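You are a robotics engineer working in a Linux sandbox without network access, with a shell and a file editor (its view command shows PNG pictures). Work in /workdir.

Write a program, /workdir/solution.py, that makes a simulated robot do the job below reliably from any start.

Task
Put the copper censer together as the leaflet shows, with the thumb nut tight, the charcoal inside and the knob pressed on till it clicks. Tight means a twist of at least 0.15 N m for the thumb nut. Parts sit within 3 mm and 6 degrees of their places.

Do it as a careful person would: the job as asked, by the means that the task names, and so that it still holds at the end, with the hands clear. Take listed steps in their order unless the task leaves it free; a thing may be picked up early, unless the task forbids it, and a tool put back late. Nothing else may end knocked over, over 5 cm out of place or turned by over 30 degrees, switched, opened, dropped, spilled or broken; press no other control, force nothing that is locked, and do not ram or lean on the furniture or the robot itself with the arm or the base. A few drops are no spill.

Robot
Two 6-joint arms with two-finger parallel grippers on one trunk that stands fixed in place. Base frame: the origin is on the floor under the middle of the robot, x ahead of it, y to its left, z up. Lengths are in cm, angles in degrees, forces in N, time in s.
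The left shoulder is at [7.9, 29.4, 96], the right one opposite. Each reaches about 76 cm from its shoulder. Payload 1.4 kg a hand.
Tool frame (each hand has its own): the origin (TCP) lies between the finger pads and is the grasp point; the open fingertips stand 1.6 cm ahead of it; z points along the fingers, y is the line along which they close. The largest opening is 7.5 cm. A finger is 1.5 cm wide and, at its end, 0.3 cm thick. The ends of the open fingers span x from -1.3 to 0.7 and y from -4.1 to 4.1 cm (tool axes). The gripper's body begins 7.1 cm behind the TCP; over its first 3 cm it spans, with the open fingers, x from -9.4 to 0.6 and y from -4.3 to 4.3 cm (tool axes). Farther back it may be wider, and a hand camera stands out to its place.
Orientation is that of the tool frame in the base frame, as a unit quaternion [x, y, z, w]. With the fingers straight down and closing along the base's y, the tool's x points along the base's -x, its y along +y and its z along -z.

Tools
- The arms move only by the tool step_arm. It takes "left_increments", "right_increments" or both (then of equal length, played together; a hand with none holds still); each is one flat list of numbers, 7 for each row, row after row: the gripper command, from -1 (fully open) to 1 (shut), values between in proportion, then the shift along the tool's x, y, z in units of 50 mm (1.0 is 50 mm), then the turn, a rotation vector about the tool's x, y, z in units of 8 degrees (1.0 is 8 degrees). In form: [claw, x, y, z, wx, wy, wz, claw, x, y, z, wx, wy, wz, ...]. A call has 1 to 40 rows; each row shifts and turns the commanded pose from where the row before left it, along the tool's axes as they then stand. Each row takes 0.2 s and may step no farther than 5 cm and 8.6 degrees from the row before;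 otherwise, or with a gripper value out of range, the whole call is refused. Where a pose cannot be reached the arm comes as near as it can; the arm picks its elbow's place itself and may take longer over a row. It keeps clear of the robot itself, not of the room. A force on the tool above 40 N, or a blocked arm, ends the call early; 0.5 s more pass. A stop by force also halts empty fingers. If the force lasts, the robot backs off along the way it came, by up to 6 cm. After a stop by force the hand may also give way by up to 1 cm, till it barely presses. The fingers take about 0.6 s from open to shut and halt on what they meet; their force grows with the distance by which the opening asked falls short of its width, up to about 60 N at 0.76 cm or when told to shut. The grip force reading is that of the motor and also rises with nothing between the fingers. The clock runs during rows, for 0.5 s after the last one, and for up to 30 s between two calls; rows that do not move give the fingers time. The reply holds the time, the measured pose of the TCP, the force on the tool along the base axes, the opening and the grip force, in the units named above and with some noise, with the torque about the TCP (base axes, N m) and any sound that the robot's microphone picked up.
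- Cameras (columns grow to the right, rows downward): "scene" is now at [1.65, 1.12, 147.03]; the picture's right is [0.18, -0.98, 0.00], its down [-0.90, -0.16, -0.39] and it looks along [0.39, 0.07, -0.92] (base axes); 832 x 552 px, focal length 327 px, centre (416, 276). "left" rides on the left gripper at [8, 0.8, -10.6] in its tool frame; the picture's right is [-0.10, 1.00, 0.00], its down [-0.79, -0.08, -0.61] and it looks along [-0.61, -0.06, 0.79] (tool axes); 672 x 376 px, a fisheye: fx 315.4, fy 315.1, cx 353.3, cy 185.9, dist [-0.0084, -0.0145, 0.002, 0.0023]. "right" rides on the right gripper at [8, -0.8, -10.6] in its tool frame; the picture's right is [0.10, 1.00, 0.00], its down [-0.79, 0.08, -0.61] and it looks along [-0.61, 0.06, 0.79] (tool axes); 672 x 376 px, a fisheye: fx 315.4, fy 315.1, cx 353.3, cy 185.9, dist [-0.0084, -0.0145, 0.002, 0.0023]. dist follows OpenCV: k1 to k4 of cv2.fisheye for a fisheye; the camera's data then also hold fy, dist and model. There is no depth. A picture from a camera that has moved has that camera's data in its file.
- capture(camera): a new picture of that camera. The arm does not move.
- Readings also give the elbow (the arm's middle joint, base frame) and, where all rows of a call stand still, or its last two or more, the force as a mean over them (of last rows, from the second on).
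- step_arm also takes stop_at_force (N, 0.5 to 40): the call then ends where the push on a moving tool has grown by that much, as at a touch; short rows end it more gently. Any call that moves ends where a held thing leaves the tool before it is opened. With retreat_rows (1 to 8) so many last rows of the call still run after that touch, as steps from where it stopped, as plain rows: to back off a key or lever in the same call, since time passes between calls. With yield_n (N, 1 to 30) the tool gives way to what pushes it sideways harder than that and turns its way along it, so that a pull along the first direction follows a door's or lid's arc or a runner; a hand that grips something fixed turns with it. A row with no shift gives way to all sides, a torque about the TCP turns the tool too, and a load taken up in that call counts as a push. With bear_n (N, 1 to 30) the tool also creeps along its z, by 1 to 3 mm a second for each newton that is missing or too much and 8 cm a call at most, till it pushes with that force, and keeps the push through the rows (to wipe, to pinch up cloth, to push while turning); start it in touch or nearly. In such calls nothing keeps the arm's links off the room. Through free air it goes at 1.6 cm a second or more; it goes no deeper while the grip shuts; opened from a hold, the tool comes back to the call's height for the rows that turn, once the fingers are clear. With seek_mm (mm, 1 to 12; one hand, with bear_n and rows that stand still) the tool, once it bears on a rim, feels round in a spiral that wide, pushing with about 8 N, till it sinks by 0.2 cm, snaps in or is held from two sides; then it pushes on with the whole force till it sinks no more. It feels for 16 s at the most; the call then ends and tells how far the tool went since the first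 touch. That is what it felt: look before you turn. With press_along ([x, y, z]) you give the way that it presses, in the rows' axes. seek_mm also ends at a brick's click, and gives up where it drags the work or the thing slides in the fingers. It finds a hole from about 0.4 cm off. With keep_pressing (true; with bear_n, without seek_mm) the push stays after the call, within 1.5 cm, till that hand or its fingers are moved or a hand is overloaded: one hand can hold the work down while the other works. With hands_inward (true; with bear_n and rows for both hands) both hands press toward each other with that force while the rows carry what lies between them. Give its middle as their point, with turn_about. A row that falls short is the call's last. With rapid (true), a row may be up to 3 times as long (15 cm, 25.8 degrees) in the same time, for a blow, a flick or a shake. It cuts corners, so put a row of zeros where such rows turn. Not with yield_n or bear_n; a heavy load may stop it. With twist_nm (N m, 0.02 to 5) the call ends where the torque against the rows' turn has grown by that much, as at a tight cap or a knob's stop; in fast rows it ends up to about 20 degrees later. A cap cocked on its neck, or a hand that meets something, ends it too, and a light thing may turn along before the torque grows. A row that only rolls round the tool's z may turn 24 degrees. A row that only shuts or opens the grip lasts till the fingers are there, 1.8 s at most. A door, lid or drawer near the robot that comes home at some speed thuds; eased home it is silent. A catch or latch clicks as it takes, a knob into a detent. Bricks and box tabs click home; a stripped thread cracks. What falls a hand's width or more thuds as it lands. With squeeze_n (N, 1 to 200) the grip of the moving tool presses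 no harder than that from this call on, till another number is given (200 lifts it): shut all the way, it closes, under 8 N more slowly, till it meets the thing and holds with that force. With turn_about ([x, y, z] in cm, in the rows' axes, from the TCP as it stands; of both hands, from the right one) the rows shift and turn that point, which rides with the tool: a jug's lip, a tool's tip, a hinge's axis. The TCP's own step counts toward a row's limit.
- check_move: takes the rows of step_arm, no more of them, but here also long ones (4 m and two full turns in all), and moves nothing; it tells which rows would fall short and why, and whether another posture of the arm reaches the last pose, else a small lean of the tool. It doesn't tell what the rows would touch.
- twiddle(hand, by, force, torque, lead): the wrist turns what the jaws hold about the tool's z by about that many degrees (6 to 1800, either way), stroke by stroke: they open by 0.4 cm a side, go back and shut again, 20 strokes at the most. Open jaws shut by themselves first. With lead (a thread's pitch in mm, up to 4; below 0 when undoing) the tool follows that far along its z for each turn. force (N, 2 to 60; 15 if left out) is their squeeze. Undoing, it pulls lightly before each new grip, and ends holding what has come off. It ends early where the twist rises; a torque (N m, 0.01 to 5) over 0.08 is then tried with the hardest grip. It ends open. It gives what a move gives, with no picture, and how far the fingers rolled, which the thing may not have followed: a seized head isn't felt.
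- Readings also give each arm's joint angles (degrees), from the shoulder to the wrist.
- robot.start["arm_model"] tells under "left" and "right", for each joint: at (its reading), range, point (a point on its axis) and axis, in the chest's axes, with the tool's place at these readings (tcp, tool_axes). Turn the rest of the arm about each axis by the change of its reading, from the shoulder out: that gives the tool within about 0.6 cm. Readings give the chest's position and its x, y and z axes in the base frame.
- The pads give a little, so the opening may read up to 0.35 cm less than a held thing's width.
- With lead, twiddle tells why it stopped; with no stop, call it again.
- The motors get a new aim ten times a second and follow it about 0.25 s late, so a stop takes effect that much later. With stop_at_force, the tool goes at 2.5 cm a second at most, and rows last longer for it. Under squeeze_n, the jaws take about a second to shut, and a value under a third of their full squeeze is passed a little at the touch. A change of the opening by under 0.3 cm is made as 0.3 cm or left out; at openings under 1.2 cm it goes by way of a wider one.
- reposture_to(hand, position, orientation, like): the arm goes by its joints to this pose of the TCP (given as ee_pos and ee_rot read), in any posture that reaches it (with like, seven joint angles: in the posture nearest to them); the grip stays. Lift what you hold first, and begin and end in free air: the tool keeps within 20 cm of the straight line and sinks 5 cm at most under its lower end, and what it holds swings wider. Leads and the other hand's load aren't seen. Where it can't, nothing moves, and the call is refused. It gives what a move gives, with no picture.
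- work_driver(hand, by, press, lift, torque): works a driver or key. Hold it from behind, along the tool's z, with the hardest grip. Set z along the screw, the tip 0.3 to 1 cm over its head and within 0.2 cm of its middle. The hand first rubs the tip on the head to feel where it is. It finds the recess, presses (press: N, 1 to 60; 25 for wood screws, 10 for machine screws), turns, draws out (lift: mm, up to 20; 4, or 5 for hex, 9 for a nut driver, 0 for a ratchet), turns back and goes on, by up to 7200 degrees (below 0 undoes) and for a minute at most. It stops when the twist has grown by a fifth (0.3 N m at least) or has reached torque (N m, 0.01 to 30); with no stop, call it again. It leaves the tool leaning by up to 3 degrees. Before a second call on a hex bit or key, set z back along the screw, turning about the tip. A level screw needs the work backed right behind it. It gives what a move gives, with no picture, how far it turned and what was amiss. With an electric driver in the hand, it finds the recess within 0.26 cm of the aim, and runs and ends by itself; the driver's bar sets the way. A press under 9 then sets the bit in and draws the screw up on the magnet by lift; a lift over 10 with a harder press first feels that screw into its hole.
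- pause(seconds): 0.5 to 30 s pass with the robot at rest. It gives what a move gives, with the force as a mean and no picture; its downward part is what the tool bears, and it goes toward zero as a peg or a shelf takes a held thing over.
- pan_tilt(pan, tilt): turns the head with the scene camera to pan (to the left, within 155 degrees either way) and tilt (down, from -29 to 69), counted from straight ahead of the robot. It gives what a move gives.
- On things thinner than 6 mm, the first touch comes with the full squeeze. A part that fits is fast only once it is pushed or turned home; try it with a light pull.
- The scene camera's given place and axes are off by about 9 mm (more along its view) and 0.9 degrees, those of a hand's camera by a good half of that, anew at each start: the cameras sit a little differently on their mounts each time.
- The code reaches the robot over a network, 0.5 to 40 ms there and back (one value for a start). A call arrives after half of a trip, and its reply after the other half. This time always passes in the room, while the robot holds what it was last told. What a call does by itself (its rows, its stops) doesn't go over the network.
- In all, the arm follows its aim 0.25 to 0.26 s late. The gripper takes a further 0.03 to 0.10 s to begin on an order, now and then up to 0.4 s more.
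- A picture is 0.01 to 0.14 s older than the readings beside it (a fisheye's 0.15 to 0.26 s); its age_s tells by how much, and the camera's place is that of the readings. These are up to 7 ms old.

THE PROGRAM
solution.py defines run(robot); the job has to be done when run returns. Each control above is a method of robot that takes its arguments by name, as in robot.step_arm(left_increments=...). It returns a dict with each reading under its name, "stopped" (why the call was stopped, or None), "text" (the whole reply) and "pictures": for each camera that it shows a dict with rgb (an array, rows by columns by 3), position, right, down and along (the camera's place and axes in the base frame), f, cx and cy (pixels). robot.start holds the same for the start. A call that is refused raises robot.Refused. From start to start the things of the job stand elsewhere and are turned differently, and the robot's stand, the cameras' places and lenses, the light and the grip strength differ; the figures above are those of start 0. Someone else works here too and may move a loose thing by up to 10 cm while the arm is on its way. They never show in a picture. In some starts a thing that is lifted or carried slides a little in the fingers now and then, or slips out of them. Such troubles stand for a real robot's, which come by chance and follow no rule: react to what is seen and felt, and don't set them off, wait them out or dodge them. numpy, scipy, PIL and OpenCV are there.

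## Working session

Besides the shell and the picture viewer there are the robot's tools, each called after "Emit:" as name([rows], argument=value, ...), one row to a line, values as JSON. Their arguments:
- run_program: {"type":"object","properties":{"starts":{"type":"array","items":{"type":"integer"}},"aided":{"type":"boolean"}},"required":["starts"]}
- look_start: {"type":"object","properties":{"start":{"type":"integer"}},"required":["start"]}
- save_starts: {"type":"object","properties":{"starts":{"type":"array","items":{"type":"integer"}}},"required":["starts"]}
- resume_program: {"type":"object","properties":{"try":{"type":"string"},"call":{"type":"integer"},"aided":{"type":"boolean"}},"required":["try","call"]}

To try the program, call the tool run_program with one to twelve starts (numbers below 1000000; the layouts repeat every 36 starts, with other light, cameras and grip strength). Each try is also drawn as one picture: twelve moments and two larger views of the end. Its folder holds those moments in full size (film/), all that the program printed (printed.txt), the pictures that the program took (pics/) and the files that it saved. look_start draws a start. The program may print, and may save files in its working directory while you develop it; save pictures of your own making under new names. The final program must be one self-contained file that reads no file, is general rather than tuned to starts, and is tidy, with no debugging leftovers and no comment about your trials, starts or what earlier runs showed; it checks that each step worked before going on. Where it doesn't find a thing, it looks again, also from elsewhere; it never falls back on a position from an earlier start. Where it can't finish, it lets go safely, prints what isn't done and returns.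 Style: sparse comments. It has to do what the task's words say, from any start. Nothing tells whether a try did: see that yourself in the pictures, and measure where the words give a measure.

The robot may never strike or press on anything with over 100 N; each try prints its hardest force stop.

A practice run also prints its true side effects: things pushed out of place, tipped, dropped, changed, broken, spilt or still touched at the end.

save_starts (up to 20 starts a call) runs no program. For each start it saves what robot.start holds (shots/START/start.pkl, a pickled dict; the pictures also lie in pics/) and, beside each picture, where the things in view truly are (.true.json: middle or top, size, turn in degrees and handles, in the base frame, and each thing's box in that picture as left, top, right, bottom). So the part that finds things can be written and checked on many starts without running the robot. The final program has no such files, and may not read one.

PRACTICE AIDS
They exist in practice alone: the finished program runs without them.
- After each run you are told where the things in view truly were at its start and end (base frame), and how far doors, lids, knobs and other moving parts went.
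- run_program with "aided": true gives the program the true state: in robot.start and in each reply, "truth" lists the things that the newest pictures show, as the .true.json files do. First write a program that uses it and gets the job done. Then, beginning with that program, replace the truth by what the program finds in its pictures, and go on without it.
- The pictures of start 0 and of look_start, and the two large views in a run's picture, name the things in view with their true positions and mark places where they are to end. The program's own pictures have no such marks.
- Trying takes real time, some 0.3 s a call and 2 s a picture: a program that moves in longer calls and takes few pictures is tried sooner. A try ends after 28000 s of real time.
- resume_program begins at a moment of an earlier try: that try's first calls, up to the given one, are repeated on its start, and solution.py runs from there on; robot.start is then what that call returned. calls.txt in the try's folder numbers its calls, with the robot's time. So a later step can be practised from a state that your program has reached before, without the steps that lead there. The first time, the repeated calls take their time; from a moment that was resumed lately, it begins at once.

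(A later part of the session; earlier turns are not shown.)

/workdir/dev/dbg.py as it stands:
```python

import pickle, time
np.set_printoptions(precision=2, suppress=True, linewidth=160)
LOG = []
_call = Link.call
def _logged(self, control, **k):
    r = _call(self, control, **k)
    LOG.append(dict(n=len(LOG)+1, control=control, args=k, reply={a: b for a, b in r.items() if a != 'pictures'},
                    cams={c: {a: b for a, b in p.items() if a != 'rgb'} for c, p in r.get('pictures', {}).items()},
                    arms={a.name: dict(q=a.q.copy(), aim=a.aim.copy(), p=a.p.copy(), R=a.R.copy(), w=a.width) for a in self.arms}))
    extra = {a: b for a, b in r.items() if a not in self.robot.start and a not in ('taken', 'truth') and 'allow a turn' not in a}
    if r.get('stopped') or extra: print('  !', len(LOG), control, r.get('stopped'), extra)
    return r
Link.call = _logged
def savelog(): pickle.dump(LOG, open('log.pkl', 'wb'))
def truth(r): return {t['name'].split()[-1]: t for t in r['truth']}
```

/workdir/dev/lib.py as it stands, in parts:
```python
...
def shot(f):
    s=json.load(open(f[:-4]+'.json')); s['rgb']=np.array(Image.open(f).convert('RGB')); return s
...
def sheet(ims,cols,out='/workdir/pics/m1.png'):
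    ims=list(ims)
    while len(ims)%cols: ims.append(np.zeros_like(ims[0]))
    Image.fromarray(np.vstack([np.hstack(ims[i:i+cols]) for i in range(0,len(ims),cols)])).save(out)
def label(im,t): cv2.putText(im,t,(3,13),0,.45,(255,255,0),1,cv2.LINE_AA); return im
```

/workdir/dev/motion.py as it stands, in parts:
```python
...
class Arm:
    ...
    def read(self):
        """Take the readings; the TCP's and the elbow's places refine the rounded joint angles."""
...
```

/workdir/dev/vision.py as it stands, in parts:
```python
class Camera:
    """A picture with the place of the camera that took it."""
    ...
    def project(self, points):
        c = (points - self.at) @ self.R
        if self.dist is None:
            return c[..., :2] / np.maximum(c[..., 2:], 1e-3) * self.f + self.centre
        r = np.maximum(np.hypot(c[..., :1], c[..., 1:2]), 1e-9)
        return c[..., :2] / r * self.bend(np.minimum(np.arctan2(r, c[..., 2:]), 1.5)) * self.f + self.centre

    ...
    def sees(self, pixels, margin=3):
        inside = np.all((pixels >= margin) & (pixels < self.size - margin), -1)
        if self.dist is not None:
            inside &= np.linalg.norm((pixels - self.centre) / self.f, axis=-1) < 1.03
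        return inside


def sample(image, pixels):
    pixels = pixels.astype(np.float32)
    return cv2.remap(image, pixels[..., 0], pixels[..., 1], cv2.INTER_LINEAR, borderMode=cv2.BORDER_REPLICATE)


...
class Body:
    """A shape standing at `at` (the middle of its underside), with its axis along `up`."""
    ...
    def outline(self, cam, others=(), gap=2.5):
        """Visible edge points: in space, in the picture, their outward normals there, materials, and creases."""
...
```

Emit:
run_program(starts=[3,7,10,17,25,31], aided=true)

```text
start 3: the program ran to its end; ended at 158 s after 70 calls; force stops 0; side effects: none; picture: runs/008_start3/film.png
truly, at the start (base frame, cm): onyx censer foot middle [36.1, -10.6, 78.7], turned -33.0 degrees; turned stem middle [32.2, 4.8, 76.0], turned 16.0 degrees; brass ash dish middle [34.1, 18.5, 74.6], turned 113.0 degrees; copper bowl middle [51.1, -4.7, 76.5], turned 179.0 degrees; iron fire pan middle [30.3, -26.3, 75.6], turned -91.0 degrees; charcoal disc middle [56.6, -30.5, 74.6], turned 24.0 degrees; pierced lid middle [31.5, -36.9, 77.2], turned 177.0 degrees; thumb nut middle [41.9, 12.6, 74.7], turned 119.0 degrees; wooden knob middle [53.5, 6.0, 75.2], turned 177.0 degrees; leaflet middle [67.7, -0.2, 87.3], turned -91.0 degrees
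truly, at the end (base frame, cm): onyx censer foot middle [36.1, -10.6, 78.7], turned -33.0 degrees; turned stem middle [32.2, 4.8, 76.0], turned 16.0 degrees; brass ash dish middle [34.1, 18.5, 74.6], turned 113.0 degrees; copper bowl middle [51.1, -4.7, 76.5], turned 179.0 degrees; iron fire pan middle [30.3, -26.3, 75.6], turned -91.0 degrees; charcoal disc middle [56.6, -30.5, 74.6], turned 24.0 degrees; pierced lid middle [31.5, -36.9, 77.2], turned 177.0 degrees; thumb nut middle [41.9, 12.6, 74.7], turned 119.0 degrees; wooden knob middle [53.5, 6.0, 75.2], turned 177.0 degrees
 -3.87, 1.08], 'right_mean force': [1.71, -1.57, 1.45]}
  ! 17 step_arm None {'left_mean force': [1.73, -1.72, 1.23], 'right_mean force': [1.76, -1.7, 1.39]}
  ! 19 step_arm None {'left_mean force': [1.06, -1.29, 1.81], 'right_mean force': [2.04, -1.21, 1.35]}
  ! 21 step_arm None {'left_mean force': [4.12, -4.01, 0.85], 'right_mean force': [1.96, -1.32, 1.06]}
  ! 23 step_arm None {'left_mean force': [0.67, 0.23, 2.08], 'right_mean force': [1.24, -1.23, 1.05]}
  ! 25 step_arm None {'left_mean force': [-0.02, 0.13, 1.92], 'right_mean force': [1.27, -1.52, 1.03]}
  ! 27 step_arm None {'left_mean force': [0.11, -0.69, 2.27], 'right_mean force': [1.18, -1.21, 1.24]}
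  ! 29 step_arm None {'left_mean force': [-0.01, -0.69, 2.38], 'right_mean force': [1.05, -1.12, 0.51]}
  ! 31 step_arm None {'left_mean force': [0.71, 0.37, 2.45], 'right_mean force': [1.09, -1.05, 0.77]}
  ! 33 step_arm None {'left_mean force': [0.78, 0.08, 1.77], 'right_mean force': [0.74, -0.79, 0.82]}
  ! 37 step_arm None {'left_mean force': [3.02, 2.15, 1.56], 'right_mean force': [-3.03, -2.51, -1.31]}
  ! 39 step_arm None {'left_mean force': [2.3, 1.88, 1.84], 'right_mean force': [-3.06, -2.55, -1.87]}
  ! 41 step_arm None {'left_mean force': [2.31, 1.6, 1.73], 'right_mean force': [-3.1, -2.4, -1.7]}
  ! 43 step_arm None {'left_mean force': [2.17, 1.86, 1.66], 'right_mean force': [-3.0, -2.09, -1.83]}
  ! 45 step_arm None {'left_mean force': [2.12, 1.54, 1.67], 'right_mean force': [0.42, -0.31, 1.65]}
  ! 47 step_arm None {'left_mean force': [1.97, 1.85, 1.36], 'right_mean force': [3.63, 2.92, 0.94]}
  ! 49 step_arm None {'left_mean force': [1.66, 1.74, 1.27], 'right_mean force': [2.1, 2.2, 0.85]}
  ! 51 step_arm None {'left_mean force': [1.58, 1.6, 0.78], 'right_mean force': [0.7, 1.36, 1.63]}
  ! 53 step_arm None {'left_mean force': [1.64, 1.41, 1.28], 'right_mean force': [4.27, 3.36, 1.35]}
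  ! 55 step_arm None {'left_mean force': [1.78, 1.6, 0.61], 'right_mean force': [0.25, -0.22, 2.53]}
  ! 57 step_arm None {'left_mean force': [1.66, 1.28, 0.42], 'right_mean force': [-0.13, 0.52, 1.93]}
  ! 59 step_arm None {'left_mean force': [1.63, 1.33, 0.74], 'right_mean force': [-0.05, 1.28, 1.74]}
  ! 61 step_arm None {'left_mean force': [1.45, 1.37, 0.89], 'right_mean force': [0.37, 0.12, 1.65]}
  ! 63 step_arm None {'left_mean force': [1.27, 1.05, 0.4], 'right_mean force': [-0.19, 0.28, 1.96]}
  ! 66 step_arm None {'left_mean force': [1.11, 1.05, 0.46], 'right_mean force': [0.32, 0.08, 2.45]}

start 7: the program ran to its end; ended at 152 s after 67 calls; force stops 0; side effects: none; picture: runs/008_start7/film.png
truly, at the start (base frame, cm): onyx censer foot middle [56.4, -22.4, 78.7], turned -162.0 degrees; turned stem middle [45.3, 4.9, 76.0], turned 86.0 degrees; brass ash dish middle [46.7, 20.2, 74.6], turned 101.0 degrees; copper bowl middle [62.3, 6.2, 76.5], turned -88.0 degrees; iron fire pan middle [65.1, -3.7, 75.6], turned 3.0 degrees; charcoal disc middle [54.3, -38.7, 74.6], turned 136.0 degrees; pierced lid middle [49.1, -5.2, 77.2], turned 107.0 degrees; thumb nut middle [48.5, 11.6, 74.7], turned -19.0 degrees; wooden knob middle [56.2, 16.1, 75.2], turned -5.0 degrees
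truly, at the end (base frame, cm): onyx censer foot middle [56.4, -22.4, 78.7], turned -162.0 degrees; turned stem middle [45.3, 4.9, 76.0], turned 86.0 degrees; brass ash dish middle [46.7, 20.2, 74.6], turned 101.0 degrees; copper bowl middle [62.3, 6.2, 76.5], turned -88.0 degrees; iron fire pan middle [65.1, -3.7, 75.6], turned 3.0 degrees; charcoal disc middle [54.3, -38.7, 74.6], turned 136.0 degrees; pierced lid middle [49.1, -5.2, 77.2], turned 107.0 degrees; thumb nut middle [48.5, 11.6, 74.7], turned -19.0 degrees; wooden knob middle [56.2, 16.1, 75.2], turned -5.0 degrees
03, 0.09, 1.83], 'right_mean force': [1.95, -1.59, 1.52]}
  ! 15 step_arm None {'left_mean force': [3.72, -3.27, 1.21], 'right_mean force': [2.3, -1.39, 1.31]}
  ! 17 step_arm None {'left_mean force': [2.52, -2.29, 1.59], 'right_mean force': [2.17, -1.68, 1.53]}
  ! 19 step_arm None {'left_mean force': [3.03, -2.88, 1.22], 'right_mean force': [1.63, -1.34, 1.39]}
  ! 21 step_arm None {'left_mean force': [4.07, -4.61, 1.54], 'right_mean force': [1.81, -1.07, 1.22]}
  ! 23 step_arm None {'left_mean force': [0.79, -0.14, 2.42], 'right_mean force': [1.38, -1.78, 1.2]}
  ! 25 step_arm None {'left_mean force': [0.3, -0.59, 1.96], 'right_mean force': [1.66, -1.27, 0.9]}
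  ! 27 step_arm None {'left_mean force': [0.61, -0.77, 2.06], 'right_mean force': [1.17, -1.04, 0.85]}
  ! 29 step_arm None {'left_mean force': [0.5, 0.11, 1.85], 'right_mean force': [0.78, -0.97, 0.63]}
  ! 31 step_arm None {'left_mean force': [0.35, -0.16, 2.51], 'right_mean force': [1.1, -0.68, 0.63]}
  ! 33 step_arm None {'left_mean force': [0.72, -0.71, 2.08], 'right_mean force': [1.06, -0.59, 0.84]}
  ! 37 step_arm None {'left_mean force': [2.38, 1.8, 1.46], 'right_mean force': [-2.2, -2.23, -0.84]}
  ! 39 step_arm None {'left_mean force': [2.28, 1.99, 1.65], 'right_mean force': [-2.34, -2.2, -1.09]}
  ! 41 step_arm None {'left_mean force': [2.55, 1.8, 1.47], 'right_mean force': [-2.46, -2.09, -1.24]}
  ! 43 step_arm None {'left_mean force': [2.29, 1.88, 1.37], 'right_mean force': [-2.41, -2.2, -1.05]}
  ! 45 step_arm None {'left_mean force': [2.6, 1.83, 1.54], 'right_mean force': [0.07, 0.37, 1.73]}
  ! 47 step_arm None {'left_mean force': [2.29, 1.73, 1.23], 'right_mean force': [2.71, 3.01, 1.06]}
  ! 49 step_arm None {'left_mean force': [2.15, 1.38, 1.32], 'right_mean force': [1.96, 1.79, 1.41]}
  ! 51 step_arm None {'left_mean force': [1.38, 1.35, 0.96], 'right_mean force': [2.28, 2.2, 0.99]}
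  ! 53 step_arm None {'left_mean force': [1.64, 1.34, 1.0], 'right_mean force': [4.36, 3.68, 1.36]}
  ! 55 step_arm None {'left_mean force': [1.5, 1.51, 1.37], 'right_mean force': [-0.39, 0.56, 2.01]}
  ! 57 step_arm None {'left_mean force': [1.66, 1.41, 0.64], 'right_mean force': [0.16, 0.6, 1.6]}
  ! 59 step_arm None {'left_mean force': [1.22, 1.08, 0.37], 'right_mean force': [0.25, -0.52, 1.67]}
  ! 61 step_arm None {'left_mean force': [1.33, 1.04, 0.44], 'right_mean force': [0.49, -0.08, 2.26]}
  ! 63 step_arm None {'left_mean force': [1.07, 1.24, 0.29], 'right_mean force': [0.21, -0.29, 1.68]}

start 10: the program ran to its end; ended at 160 s after 69 calls; force stops 0; side effects: none; picture: runs/008_start10/film.png
truly, at the start (base frame, cm): onyx censer foot middle [46.2, -14.4, 78.7], turned -93.0 degrees; turned stem middle [43.5, 7.4, 76.0], turned 87.0 degrees; brass ash dish middle [45.4, 20.5, 74.6], turned 41.0 degrees; copper bowl middle [60.2, 17.1, 76.5], turned 40.0 degrees; iron fire pan middle [55.3, -26.6, 75.6], turned -98.0 degrees; charcoal disc middle [52.9, -37.2, 74.6], turned -119.0 degrees; pierced lid middle [59.2, -0.2, 77.2], turned -85.0 degrees; thumb nut middle [45.0, -29.0, 74.7], turned -25.0 degrees; wooden knob middle [48.7, -0.6, 75.2], turned -148.0 degrees
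truly, at the end (base frame, cm): onyx censer foot middle [46.2, -14.4, 78.7], turned -93.0 degrees; turned stem middle [43.5, 7.4, 76.0], turned 87.0 degrees; brass ash dish middle [45.4, 20.5, 74.6], turned 41.0 degrees; copper bowl middle [60.2, 17.1, 76.5], turned 40.0 degrees; iron fire pan middle [55.3, -26.6, 75.6], turned -98.0 degrees; charcoal disc middle [52.9, -37.2, 74.6], turned -119.0 degrees; pierced lid middle [59.2, -0.2, 77.2], turned -85.0 degrees; thumb nut middle [45.0, -29.0, 74.7], turned -25.0 degrees; wooden knob middle [48.7, -0.6, 75.2], turned -148.0 degrees
, -2.91, 1.18], 'right_mean force': [1.92, -1.25, 1.4]}
  ! 17 step_arm None {'left_mean force': [2.11, -2.13, 1.18], 'right_mean force': [1.73, -1.64, 1.34]}
  ! 19 step_arm None {'left_mean force': [1.21, -0.79, 1.05], 'right_mean force': [1.79, -1.41, 0.97]}
  ! 21 step_arm None {'left_mean force': [3.84, -4.23, 1.16], 'right_mean force': [1.31, -1.48, 1.37]}
  ! 23 step_arm None {'left_mean force': [-0.29, -0.06, 1.91], 'right_mean force': [1.04, -1.32, 1.21]}
  ! 25 step_arm None {'left_mean force': [4.75, -4.67, 0.76], 'right_mean force': [1.19, -0.81, 1.03]}
  ! 27 step_arm None {'left_mean force': [-0.46, -0.82, 2.17], 'right_mean force': [1.35, -1.05, 1.07]}
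  ! 29 step_arm None {'left_mean force': [0.1, -0.53, 1.99], 'right_mean force': [1.08, -0.89, 0.94]}
  ! 31 step_arm None {'left_mean force': [0.4, -0.1, 1.58], 'right_mean force': [1.33, -1.21, 0.47]}
  ! 35 step_arm None {'left_mean force': [2.08, 2.37, 1.54], 'right_mean force': [-3.07, -2.9, -1.83]}
  ! 37 step_arm None {'left_mean force': [2.0, 2.18, 1.61], 'right_mean force': [-3.21, -2.77, -1.82]}
  ! 39 step_arm None {'left_mean force': [2.2, 2.1, 1.41], 'right_mean force': [0.15, -0.33, 0.03]}
  ! 41 step_arm None {'left_mean force': [1.8, 2.04, 1.59], 'right_mean force': [-0.07, -0.4, -0.28]}
  ! 43 step_arm None {'left_mean force': [2.06, 2.12, 1.09], 'right_mean force': [0.25, -0.06, 1.79]}
  ! 45 step_arm None {'left_mean force': [1.73, 1.62, 1.03], 'right_mean force': [2.28, 2.15, 1.39]}
  ! 47 step_arm None {'left_mean force': [1.66, 1.65, 0.87], 'right_mean force': [1.43, 1.29, 1.71]}
  ! 49 step_arm None {'left_mean force': [1.28, 1.82, 1.05], 'right_mean force': [1.58, 1.67, 1.48]}
  ! 51 step_arm None {'left_mean force': [1.15, 1.63, 0.89], 'right_mean force': [4.33, 3.74, 1.35]}
  ! 53 step_arm None {'left_mean force': [1.51, 1.37, 0.62], 'right_mean force': [-0.29, 0.33, 1.99]}
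  ! 55 step_arm None {'left_mean force': [0.88, 1.42, 0.67], 'right_mean force': [-0.04, 0.74, 1.55]}
  ! 57 step_arm None {'left_mean force': [1.34, 1.41, 0.45], 'right_mean force': [0.39, 0.18, 2.22]}
  ! 59 step_arm None {'left_mean force': [0.75, 1.05, 0.9], 'right_mean force': [0.49, 0.64, 1.95]}
  ! 61 step_arm None {'left_mean force': [0.61, 1.36, 0.54], 'right_mean force': [0.45, 0.08, 1.59]}
  ! 63 step_arm None {'left_mean force': [0.65, 0.9, 0.27], 'right_mean force': [0.56, 0.7, 1.83]}
  ! 65 step_arm None {'left_mean force': [0.97, 1.05, 0.25], 'right_mean force': [0.51, -0.05, 1.88]}

start 17: the program ran to its end; ended at 158 s after 70 calls; force stops 0; side effects: none; picture: runs/008_start17/film.png
truly, at the start (base frame, cm): onyx censer foot middle [51.2, -1.7, 78.7], turned 1.0 degrees; turned stem middle [55.5, 18.2, 76.0], turned 128.0 degrees; brass ash dish middle [37.8, 8.6, 74.6], turned -134.0 degrees; copper bowl middle [31.1, 26.1, 76.5], turned 119.0 degrees; iron fire pan middle [38.8, -15.0, 75.6], turned -48.0 degrees; charcoal disc middle [34.6, -22.6, 74.6], turned 86.0 degrees; pierced lid middle [52.2, -15.6, 77.2], turned -77.0 degrees; thumb nut middle [31.5, -10.2, 74.7], turned 25.0 degrees; wooden knob middle [45.3, 17.1, 75.2], turned -35.0 degrees; leaflet middle [69.7, 7.4, 87.3], turned -89.0 degrees
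truly, at the end (base frame, cm): onyx censer foot middle [51.2, -1.7, 78.7], turned 1.0 degrees; turned stem middle [55.5, 18.2, 76.0], turned 128.0 degrees; brass ash dish middle [37.8, 8.6, 74.6], turned -134.0 degrees; copper bowl middle [31.1, 26.1, 76.5], turned 119.0 degrees; iron fire pan middle [38.8, -15.0, 75.6], turned -48.0 degrees; charcoal disc middle [34.6, -22.6, 74.6], turned 86.0 degrees; pierced lid middle [52.2, -15.6, 77.2], turned -77.0 degrees; thumb nut middle [31.5, -10.2, 74.7], turned 25.0 degrees; wooden knob middle [45.3, 17.1, 75.2], turned -35.0 degrees
mean force': [2.24, -2.25, 1.3], 'right_mean force': [1.67, -1.23, 1.15]}
  ! 19 step_arm None {'left_mean force': [2.28, -1.81, 1.58], 'right_mean force': [1.63, -1.07, 1.38]}
  ! 21 step_arm None {'left_mean force': [3.99, -4.48, 1.03], 'right_mean force': [1.34, -1.0, 0.8]}
  ! 23 step_arm None {'left_mean force': [0.28, -0.21, 2.45], 'right_mean force': [1.61, -1.06, 1.0]}
  ! 25 step_arm None {'left_mean force': [-0.09, -0.27, 1.77], 'right_mean force': [1.66, -0.96, 0.66]}
  ! 27 step_arm None {'left_mean force': [-1.28, -0.35, 1.71], 'right_mean force': [1.05, -1.2, 0.63]}
  ! 30 step_arm None {'left_mean force': [0.61, 0.43, 2.17], 'right_mean force': [0.82, -0.74, 0.57]}
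  ! 32 step_arm None {'left hand out of reach, approached as far as the arm can': "row 18 (row 18: the arm would meet the robot's body; short by 0.5 cm and 1.0 degrees)"}
  ! 34 step_arm None {'left_mean force': [0.11, 0.32, 2.17], 'right_mean force': [0.86, -0.88, 0.4]}
  ! 38 step_arm None {'left_mean force': [0.79, 0.17, -2.0], 'right_mean force': [-2.65, -2.54, -1.06]}
  ! 40 step_arm None {'left_mean force': [0.93, 0.27, -1.57], 'right_mean force': [-2.27, -2.74, -1.44]}
  ! 42 step_arm None {'left_mean force': [0.73, 0.42, -1.9], 'right_mean force': [-2.38, -2.39, -1.3]}
  ! 44 step_arm None {'left_mean force': [0.8, 0.48, -1.81], 'right_mean force': [-2.17, -2.27, -1.33]}
  ! 46 step_arm None {'left_mean force': [0.92, 0.72, -1.32], 'right_mean force': [0.43, -0.11, 1.83]}
  ! 48 step_arm None {'left_mean force': [1.25, 0.48, -1.39], 'right_mean force': [2.22, 3.19, 1.19]}
  ! 50 step_arm None {'left_mean force': [1.27, 0.98, -1.29], 'right_mean force': [1.75, 1.85, 1.59]}
  ! 52 step_arm None {'left_mean force': [0.74, 0.53, -1.48], 'right_mean force': [2.0, 1.96, 0.85]}
  ! 54 step_arm None {'left_mean force': [0.45, 0.85, -1.38], 'right_mean force': [4.42, 3.15, 1.51]}
  ! 56 step_arm None {'left_mean force': [0.4, 0.55, -1.04], 'right_mean force': [0.17, 0.04, 1.76]}
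  ! 58 step_arm None {'left_mean force': [0.85, 0.41, -0.82], 'right_mean force': [1.65, 1.79, 0.81]}
  ! 60 step_arm None {'left_mean force': [0.11, 0.68, -0.67], 'right_mean force': [0.25, 0.61, 2.15]}
  ! 62 step_arm None {'left_mean force': [0.81, 0.83, -0.66], 'right_mean force': [-0.03, 0.89, 1.53]}
  ! 64 step_arm None {'left_mean force': [0.76, 0.7, -0.51], 'right_mean force': [0.24, -0.74, 1.85]}
  ! 66 step_arm None {'left_mean force': [0.56, 0.62, -0.56], 'right_mean force': [0.86, -0.18, 1.64]}

start 25: the program ran to its end; ended at 149 s after 69 calls; force stops 0; side effects: none; picture: runs/008_start25/film.png
truly, at the start (base frame, cm): onyx censer foot middle [46.6, 6.5, 78.7], turned -90.0 degrees; turned stem middle [29.2, 28.7, 76.0], turned -21.0 degrees; brass ash dish middle [29.0, 14.0, 74.6], turned 51.0 degrees; copper bowl middle [47.4, 32.5, 76.5], turned 93.0 degrees; iron fire pan middle [32.6, -15.4, 75.6], turned -129.0 degrees; charcoal disc middle [47.2, -10.6, 74.6], turned 15.0 degrees; pierced lid middle [44.5, 19.5, 77.2], turned -97.0 degrees; thumb nut middle [37.5, 9.3, 74.7], turned 0.0 degrees; wooden knob middle [31.7, 22.5, 75.2], turned 130.0 degrees; leaflet middle [63.4, 3.0, 87.3], turned -90.0 degrees
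truly, at the end (base frame, cm): onyx censer foot middle [46.6, 6.5, 78.7], turned -90.0 degrees; turned stem middle [29.2, 28.7, 76.0], turned -21.0 degrees; brass ash dish middle [29.0, 14.0, 74.6], turned 51.0 degrees; copper bowl middle [47.4, 32.5, 76.5], turned 93.0 degrees; iron fire pan middle [32.6, -15.4, 75.6], turned -129.0 degrees; charcoal disc middle [47.2, -10.6, 74.6], turned 15.0 degrees; pierced lid middle [44.5, 19.5, 77.2], turned -97.0 degrees; thumb nut middle [37.5, 9.3, 74.7], turned 0.0 degrees; wooden knob middle [36.5, 24.6, 75.2], turned 134.0 degrees
force': [1.62, -1.79, 1.51]}
  ! 17 step_arm None {'left_mean force': [1.6, -2.11, 1.11], 'right_mean force': [1.73, -1.73, 1.14]}
  ! 19 step_arm None {'left_mean force': [2.0, -1.48, 1.32], 'right_mean force': [1.82, -1.6, 1.17]}
  ! 21 step_arm None {'left_mean force': [3.94, -3.82, 1.31], 'right_mean force': [1.26, -1.36, 1.05]}
  ! 23 step_arm None {'left_mean force': [-0.1, -0.57, 2.08], 'right_mean force': [1.4, -1.04, 1.15]}
  ! 25 step_arm None {'left_mean force': [-0.12, -0.71, 1.79], 'right_mean force': [1.3, -1.05, 1.23]}
  ! 27 step_arm None {'left_mean force': [0.25, -0.27, 2.03], 'right_mean force': [1.52, -1.38, 0.9]}
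  ! 29 step_arm None {'left_mean force': [0.18, -0.42, 2.18], 'right_mean force': [1.13, -0.67, 0.72]}
  ! 31 step_arm None {'left_mean force': [0.35, -0.57, 1.71], 'right_mean force': [1.18, -0.96, 0.73]}
  ! 33 step_arm None {'left_mean force': [0.23, 0.13, 2.12], 'right_mean force': [1.36, -1.27, 0.5]}
  ! 35 step_arm None {'left_mean force': [0.42, 0.36, 2.2], 'right_mean force': [0.91, -0.67, 0.89]}
  ! 37 step_arm None {'left_mean force': [-0.08, -0.76, 2.41], 'right_mean force': [1.11, -1.16, 0.76]}
  ! 41 step_arm None {'left_mean force': [1.21, -0.37, -2.24], 'right_mean force': [-3.07, -2.84, -1.36]}
  ! 43 step_arm None {'left_mean force': [0.98, -0.26, -2.27], 'right_mean force': [-2.35, -2.7, -1.23]}
  ! 45 step_arm None {'left_mean force': [0.98, -0.14, -2.21], 'right_mean force': [-2.81, -3.04, -1.87]}
  ! 47 step_arm None {'left_mean force': [1.08, -0.08, -2.05], 'right_mean force': [-2.38, -2.54, -1.04]}
  ! 49 step_arm None {'left_mean force': [0.95, -0.36, -2.16], 'right_mean force': [0.73, -0.52, 1.39]}
  ! 51 step_arm None {'left_mean force': [0.81, -0.56, -2.32], 'right_mean force': [3.3, 3.81, 1.11]}
  ! 53 step_arm None {'left_mean force': [0.85, -0.54, -1.82], 'right_mean force': [2.83, 2.95, 0.99]}
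  ! 55 step_arm None {'left_mean force': [0.4, -0.23, -1.63], 'right_mean force': [1.8, 2.36, 1.0]}
  ! 57 step_arm None {'left_mean force': [0.41, -0.39, -1.79], 'right_mean force': [4.36, 3.16, 1.07]}
  ! 59 step_arm None {'left_mean force': [0.34, 0.24, -1.53], 'right_mean force': [-0.63, 0.72, 2.19]}
  ! 61 step_arm None {'left_mean force': [0.62, 0.11, -1.35], 'right_mean force': [-0.01, 0.24, 1.78]}
  ! 63 step_arm None {'left_mean force': [0.62, 0.06, -1.2], 'right_mean force': [-0.41, 0.46, 2.04]}
  ! 65 step_arm None {'left_mean force': [0.64, 0.42, -0.83], 'right_mean force': [-0.16, 0.78, 1.76]}

start 31: the program ran to its end; ended at 155 s after 69 calls; force stops 0; side effects: none; picture: runs/008_start31/film.png
truly, at the start (base frame, cm): onyx censer foot middle [50.6, 2.7, 78.7], turned -86.0 degrees; turned stem middle [54.1, 31.7, 76.0], turned 73.0 degrees; brass ash dish middle [48.8, 24.4, 74.6], turned 32.0 degrees; copper bowl middle [63.3, 17.4, 76.5], turned 111.0 degrees; iron fire pan middle [46.0, -18.1, 75.6], turned 52.0 degrees; charcoal disc middle [54.9, -18.8, 74.6], turned -138.0 degrees; pierced lid middle [66.6, -9.3, 77.2], turned -88.0 degrees; thumb nut middle [48.5, -6.8, 74.7], turned -98.0 degrees; wooden knob middle [65.5, 5.8, 75.2], turned 5.0 degrees
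truly, at the end (base frame, cm): onyx censer foot middle [50.6, 2.7, 78.7], turned -86.0 degrees; turned stem middle [54.1, 31.7, 76.0], turned 73.0 degrees; brass ash dish middle [48.8, 24.4, 74.6], turned 32.0 degrees; copper bowl middle [66.8, 23.5, 76.5], turned 110.0 degrees; iron fire pan middle [46.0, -18.1, 75.6], turned 52.0 degrees; charcoal disc middle [54.9, -18.8, 74.6], turned -138.0 degrees; pierced lid middle [66.6, -9.3, 77.2], turned -88.0 degrees; thumb nut middle [48.5, -6.8, 74.7], turned -98.0 degrees; wooden knob middle [65.5, 5.8, 75.2], turned 5.0 degrees
1, -3.56, 1.09], 'right_mean force': [1.98, -1.8, 1.88]}
  ! 17 step_arm None {'left_mean force': [2.47, -2.26, 0.97], 'right_mean force': [1.38, -1.33, 1.43]}
  ! 19 step_arm None {'left_mean force': [2.64, -2.28, 1.16], 'right_mean force': [1.85, -1.45, 1.54]}
  ! 21 step_arm None {'left_mean force': [3.62, -4.12, 1.0], 'right_mean force': [1.39, -1.13, 1.29]}
  ! 23 step_arm None {'left_mean force': [0.16, -0.28, 2.34], 'right_mean force': [1.51, -1.55, 1.26]}
  ! 25 step_arm None {'left_mean force': [0.13, -0.73, 1.77], 'right_mean force': [1.3, -1.03, 0.86]}
  ! 27 step_arm None {'left_mean force': [0.33, -0.27, 1.75], 'right_mean force': [1.47, -0.91, 1.05]}
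  ! 29 step_arm None {'left_mean force': [0.29, 0.09, 1.91], 'right_mean force': [1.11, -1.26, 0.79]}
  ! 31 step_arm None {'left_mean force': [0.62, 0.12, 2.09], 'right_mean force': [0.95, -0.94, 1.51]}
  ! 33 step_arm None {'left_mean force': [0.22, -0.27, 1.97], 'right_mean force': [0.81, -0.73, 0.56]}
  ! 37 step_arm None {'left_mean force': [2.19, 2.19, 1.81], 'right_mean force': [-2.8, -2.8, -1.97]}
  ! 39 step_arm None {'left_mean force': [2.12, 2.22, 1.72], 'right_mean force': [-3.39, -2.52, -1.54]}
  ! 41 step_arm None {'left_mean force': [2.1, 2.13, 1.5], 'right_mean force': [-0.13, -0.01, 0.06]}
  ! 43 step_arm None {'left_mean force': [1.87, 2.01, 1.48], 'right_mean force': [-0.12, -0.52, -0.19]}
  ! 45 step_arm None {'left_mean force': [1.71, 2.21, 1.46], 'right_mean force': [0.38, 0.07, 2.1]}
  ! 47 step_arm None {'left_mean force': [1.69, 1.84, 1.04], 'right_mean force': [3.52, 3.49, 1.52]}
  ! 49 step_arm None {'left_mean force': [2.0, 1.43, 1.12], 'right_mean force': [2.18, 2.28, 1.19]}
  ! 51 step_arm None {'left_mean force': [1.45, 1.62, 0.76], 'right_mean force': [2.35, 2.17, 1.48]}
  ! 53 step_arm None {'left_mean force': [1.75, 1.42, 0.97], 'right_mean force': [4.59, 3.6, 1.26]}
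  ! 55 step_arm None {'left_mean force': [1.4, 1.45, 0.88], 'right_mean force': [0.02, 0.91, 1.98]}
  ! 57 step_arm None {'left_mean force': [1.14, 1.84, 1.07], 'right_mean force': [0.28, 0.81, 2.17]}
  ! 59 step_arm None {'left_mean force': [1.35, 1.48, 0.37], 'right_mean force': [0.52, 0.26, 1.97]}
  ! 61 step_arm None {'left_mean force': [0.89, 1.24, 0.58], 'right_mean force': [0.07, 0.57, 1.9]}
  ! 63 step_arm None {'left_mean force': [1.27, 1.33, 0.46], 'right_mean force': [0.82, -0.12, 1.98]}
  ! 65 step_arm None {'left_mean force': [0.82, 1.26, -0.11], 'right_mean force': [0.24, -0.41, 1.84]}
```

```bash
cd /workdir
python3 - <<'E'
s=open('dev/dbg.py').read()
a=s.index('    extra ='); b=s.index('    return r\n')
s=s[:a]+'''    extra = {a: b for a, b in r.items() if a not in self.robot.start and a not in ('taken', 'truth') and 'allow a turn' not in a and 'mean force' not in a}
    if r.get('stopped') or extra: dbg('  !', control, r.get('stopped'), extra)
'''+s[b:]+'''_F = open('dbg.txt', 'w')
def dbg(*a): print(len(LOG), *a, file=_F, flush=True)
'''
open('dev/dbg.py','w').write(s)
E
cat >> dev/lib.py <<'E'
def shots(run):
    log=pickle.load(open(f'/workdir/runs/{run}/log.pkl','rb'))
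    fs=sorted(f for f in glob.glob(f'/workdir/runs/{run}/pics/*.png') if '/000_' not in f)
    L=[l for l in log if isinstance(l,dict) and l['control']=='capture']
    assert len(fs)==len(L),(len(fs),len(L))
    for f,l in zip(fs,L):
        l['file']=f; l['cam']=l['args']['camera']
        l['T']={t['name'].split()[-1]:np.r_[t['centre'][:2],t['foot_top_z'][0]] for t in l['reply'].get('truth',[]) if t['name']!='leaflet'}
    return L
CAL=[f'008_start{i}' for i in (3,7,10,17,25,31)]
E
cat > /tmp/a.py <<'E'
exec(open('/workdir/dev/lib.py').read())
ims=[]
for run in CAL:
    S=shots(run)
    im=np.array(Image.open(S[0]['file']).convert('RGB')); ims.append(im[60:436,80:752])
for run in CAL:
    S=shots(run); ims.append(np.array(Image.open(S[12]['file']).convert('RGB').rotate(180)))
sheet(ims,3)
E
python3 /tmp/a.py; df -h /workdir | tail -1
```

```text
/dev/vda        252G  1.7G   80G   3% /
```

View /workdir/pics/m1.png

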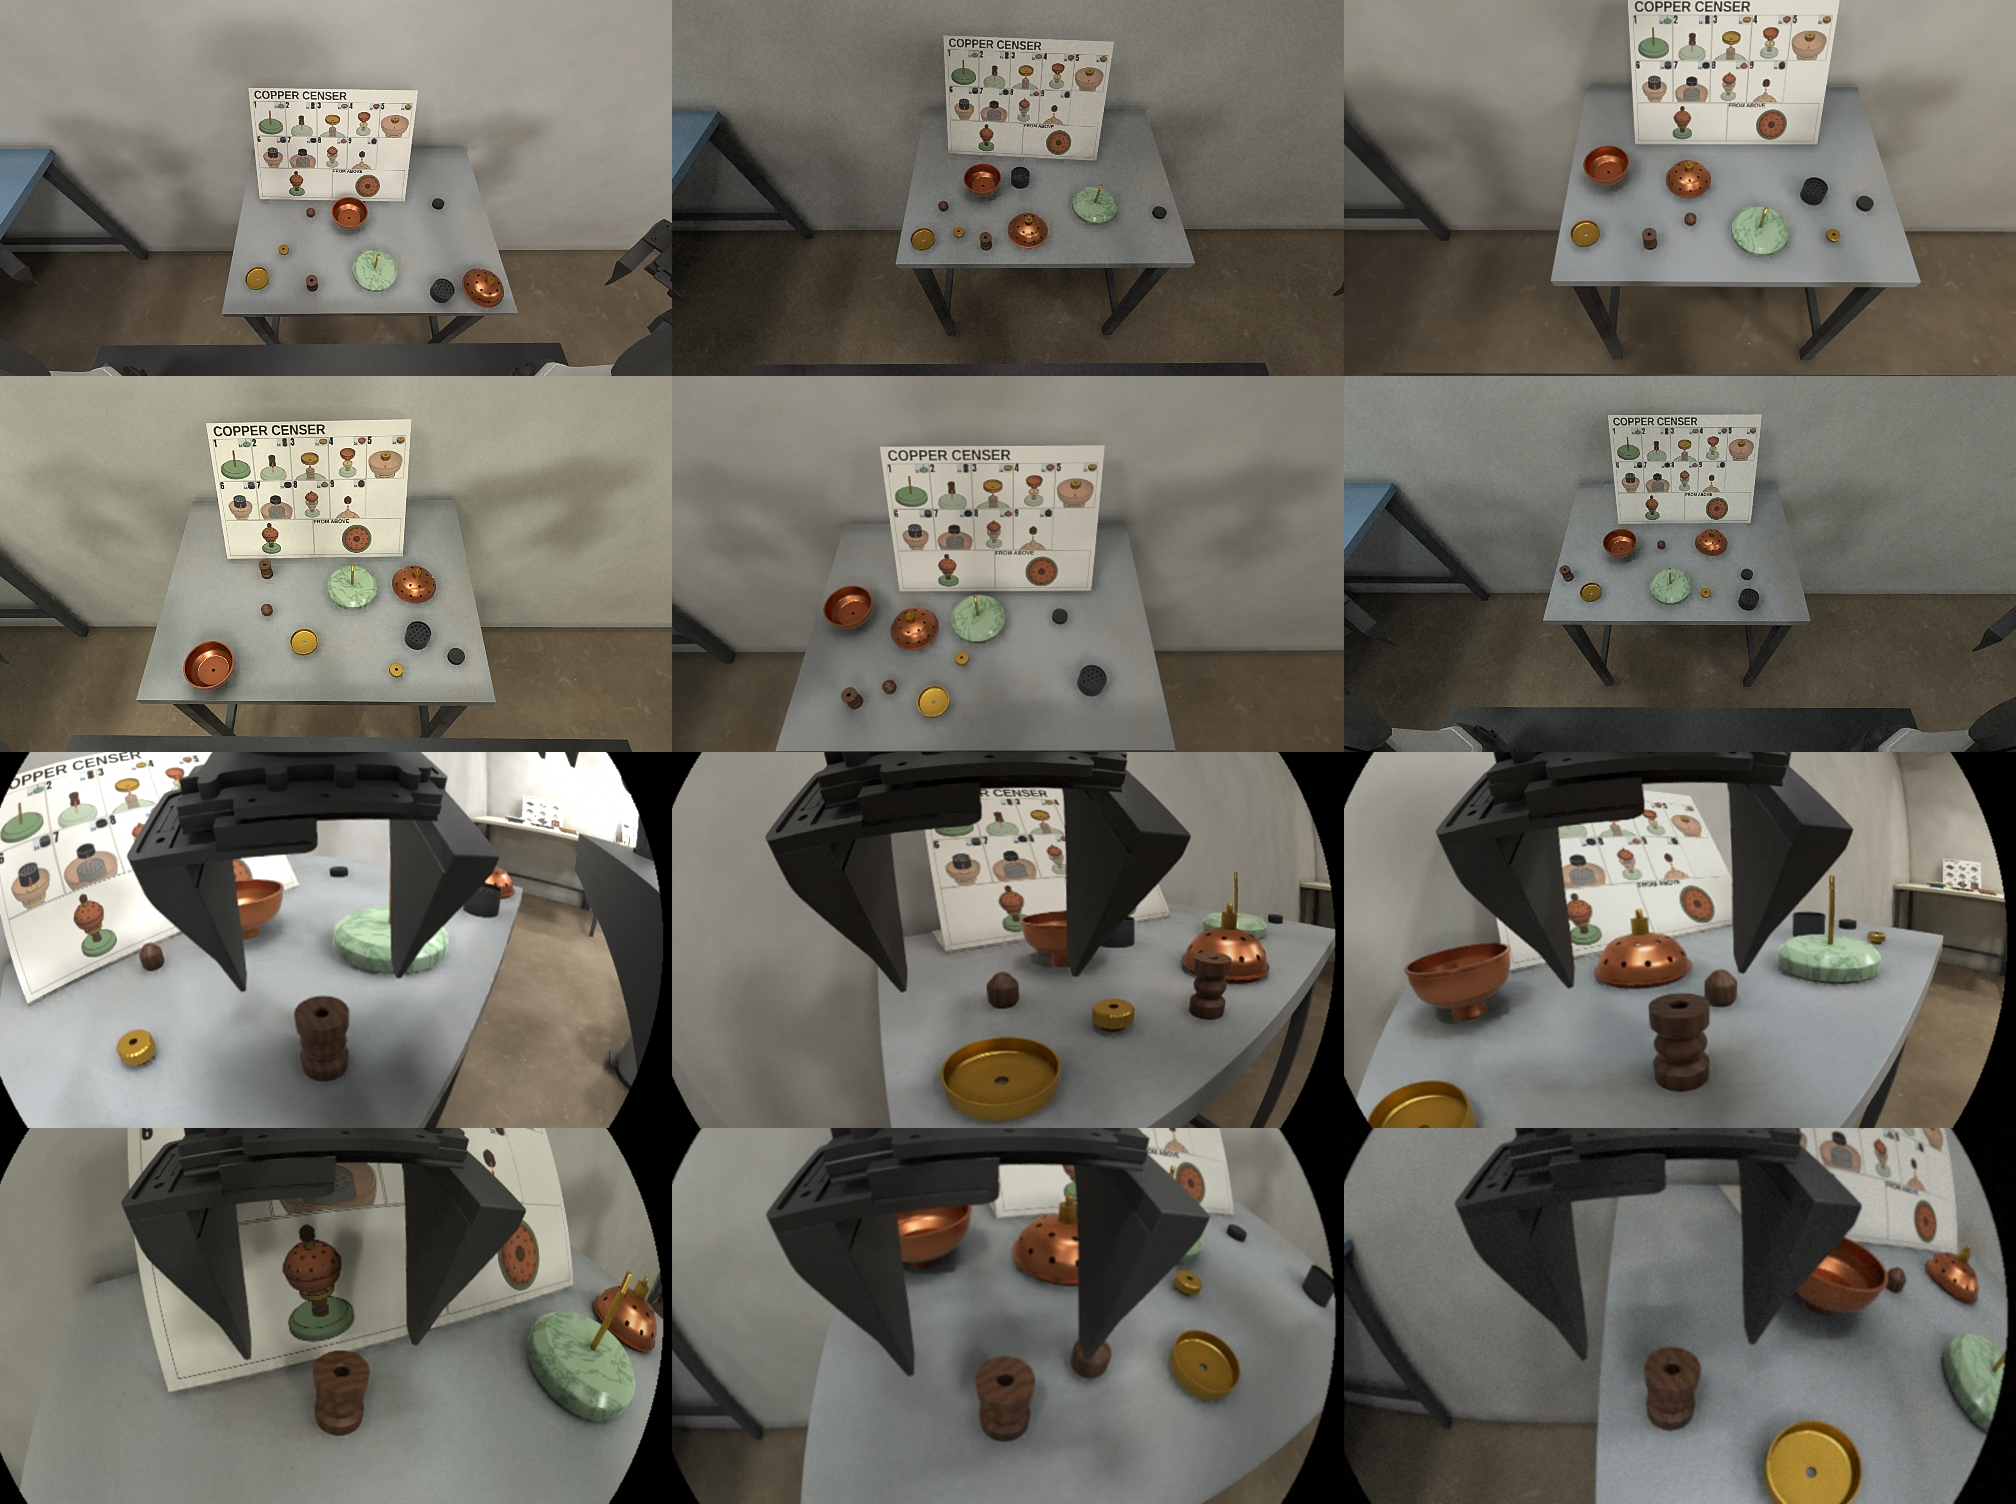

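```bash
cd /workdir
cat > /tmp/a.py <<'E'
exec(open('/workdir/dev/lib.py').read())
ims=[]
def hist(cam,T):
    g=np.stack(np.meshgrid(np.arange(45,60,.5),np.arange(-22,20,.5),[74.]),-1).reshape(1,-1,3)
    uv=cam.project(g); px=sample(cam.rgb,uv)[cam.sees(uv)]
    px=px[px.mean(1)>.6*np.percentile(px.mean(1),75)]
    ref=np.median(px,0)
    c=np.log((cv2.GaussianBlur(cam.rgb,(0,0),.7)+4)/(ref+4))
    m=np.zeros(c.shape[:2],np.uint8)
    for k,p in T.items():
        uv=Body(SHAPES[k],p).outline(cam)[1]
        if len(uv)>3: cv2.fillConvexPoly(m,cv2.convexHull(uv.astype(np.int32)),1)
    m=cv2.dilate(m,np.ones((15,15)))>0
    u,v,l=(c[...,0]-c[...,1])[m],(c[...,1]-c[...,2])[m],c[...,1][m]
    im=np.full((660,330,3),255,np.uint8)
    X=np.clip((u+.4)*200,0,329).astype(int)
    for t in np.arange(-.4,1.3,.2): im[:,min(329,int((t+.4)*200+.5))]=210 if abs(t)>.01 else 120
    for t in np.arange(-.2,2,.2): im[int(329-(t+.2)*150+.5)]=210 if abs(t)>.01 else 120
    for t in np.arange(-2,1,.5): im[int(659-(t+2)*110)]=210 if abs(t)>.01 else 120
    col=np.clip(cam.rgb[m]/ref*140,0,255)
    im[np.clip(329-(v+.2)*150,0,329).astype(int),X]=col; im[np.clip(659-(l+2)*110,330,659).astype(int),X]=col
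    return label(im,str(ref))
for run in CAL: S=shots(run); ims.append(hist(Camera(shot(S[0]['file'])),S[0]['T']))
for run in CAL: S=shots(run); ims.append(hist(Camera(shot(S[4]['file'])),S[0]['T']))
sheet(ims,6)
E
python3 /tmp/a.py
```

```text
(no output)
```

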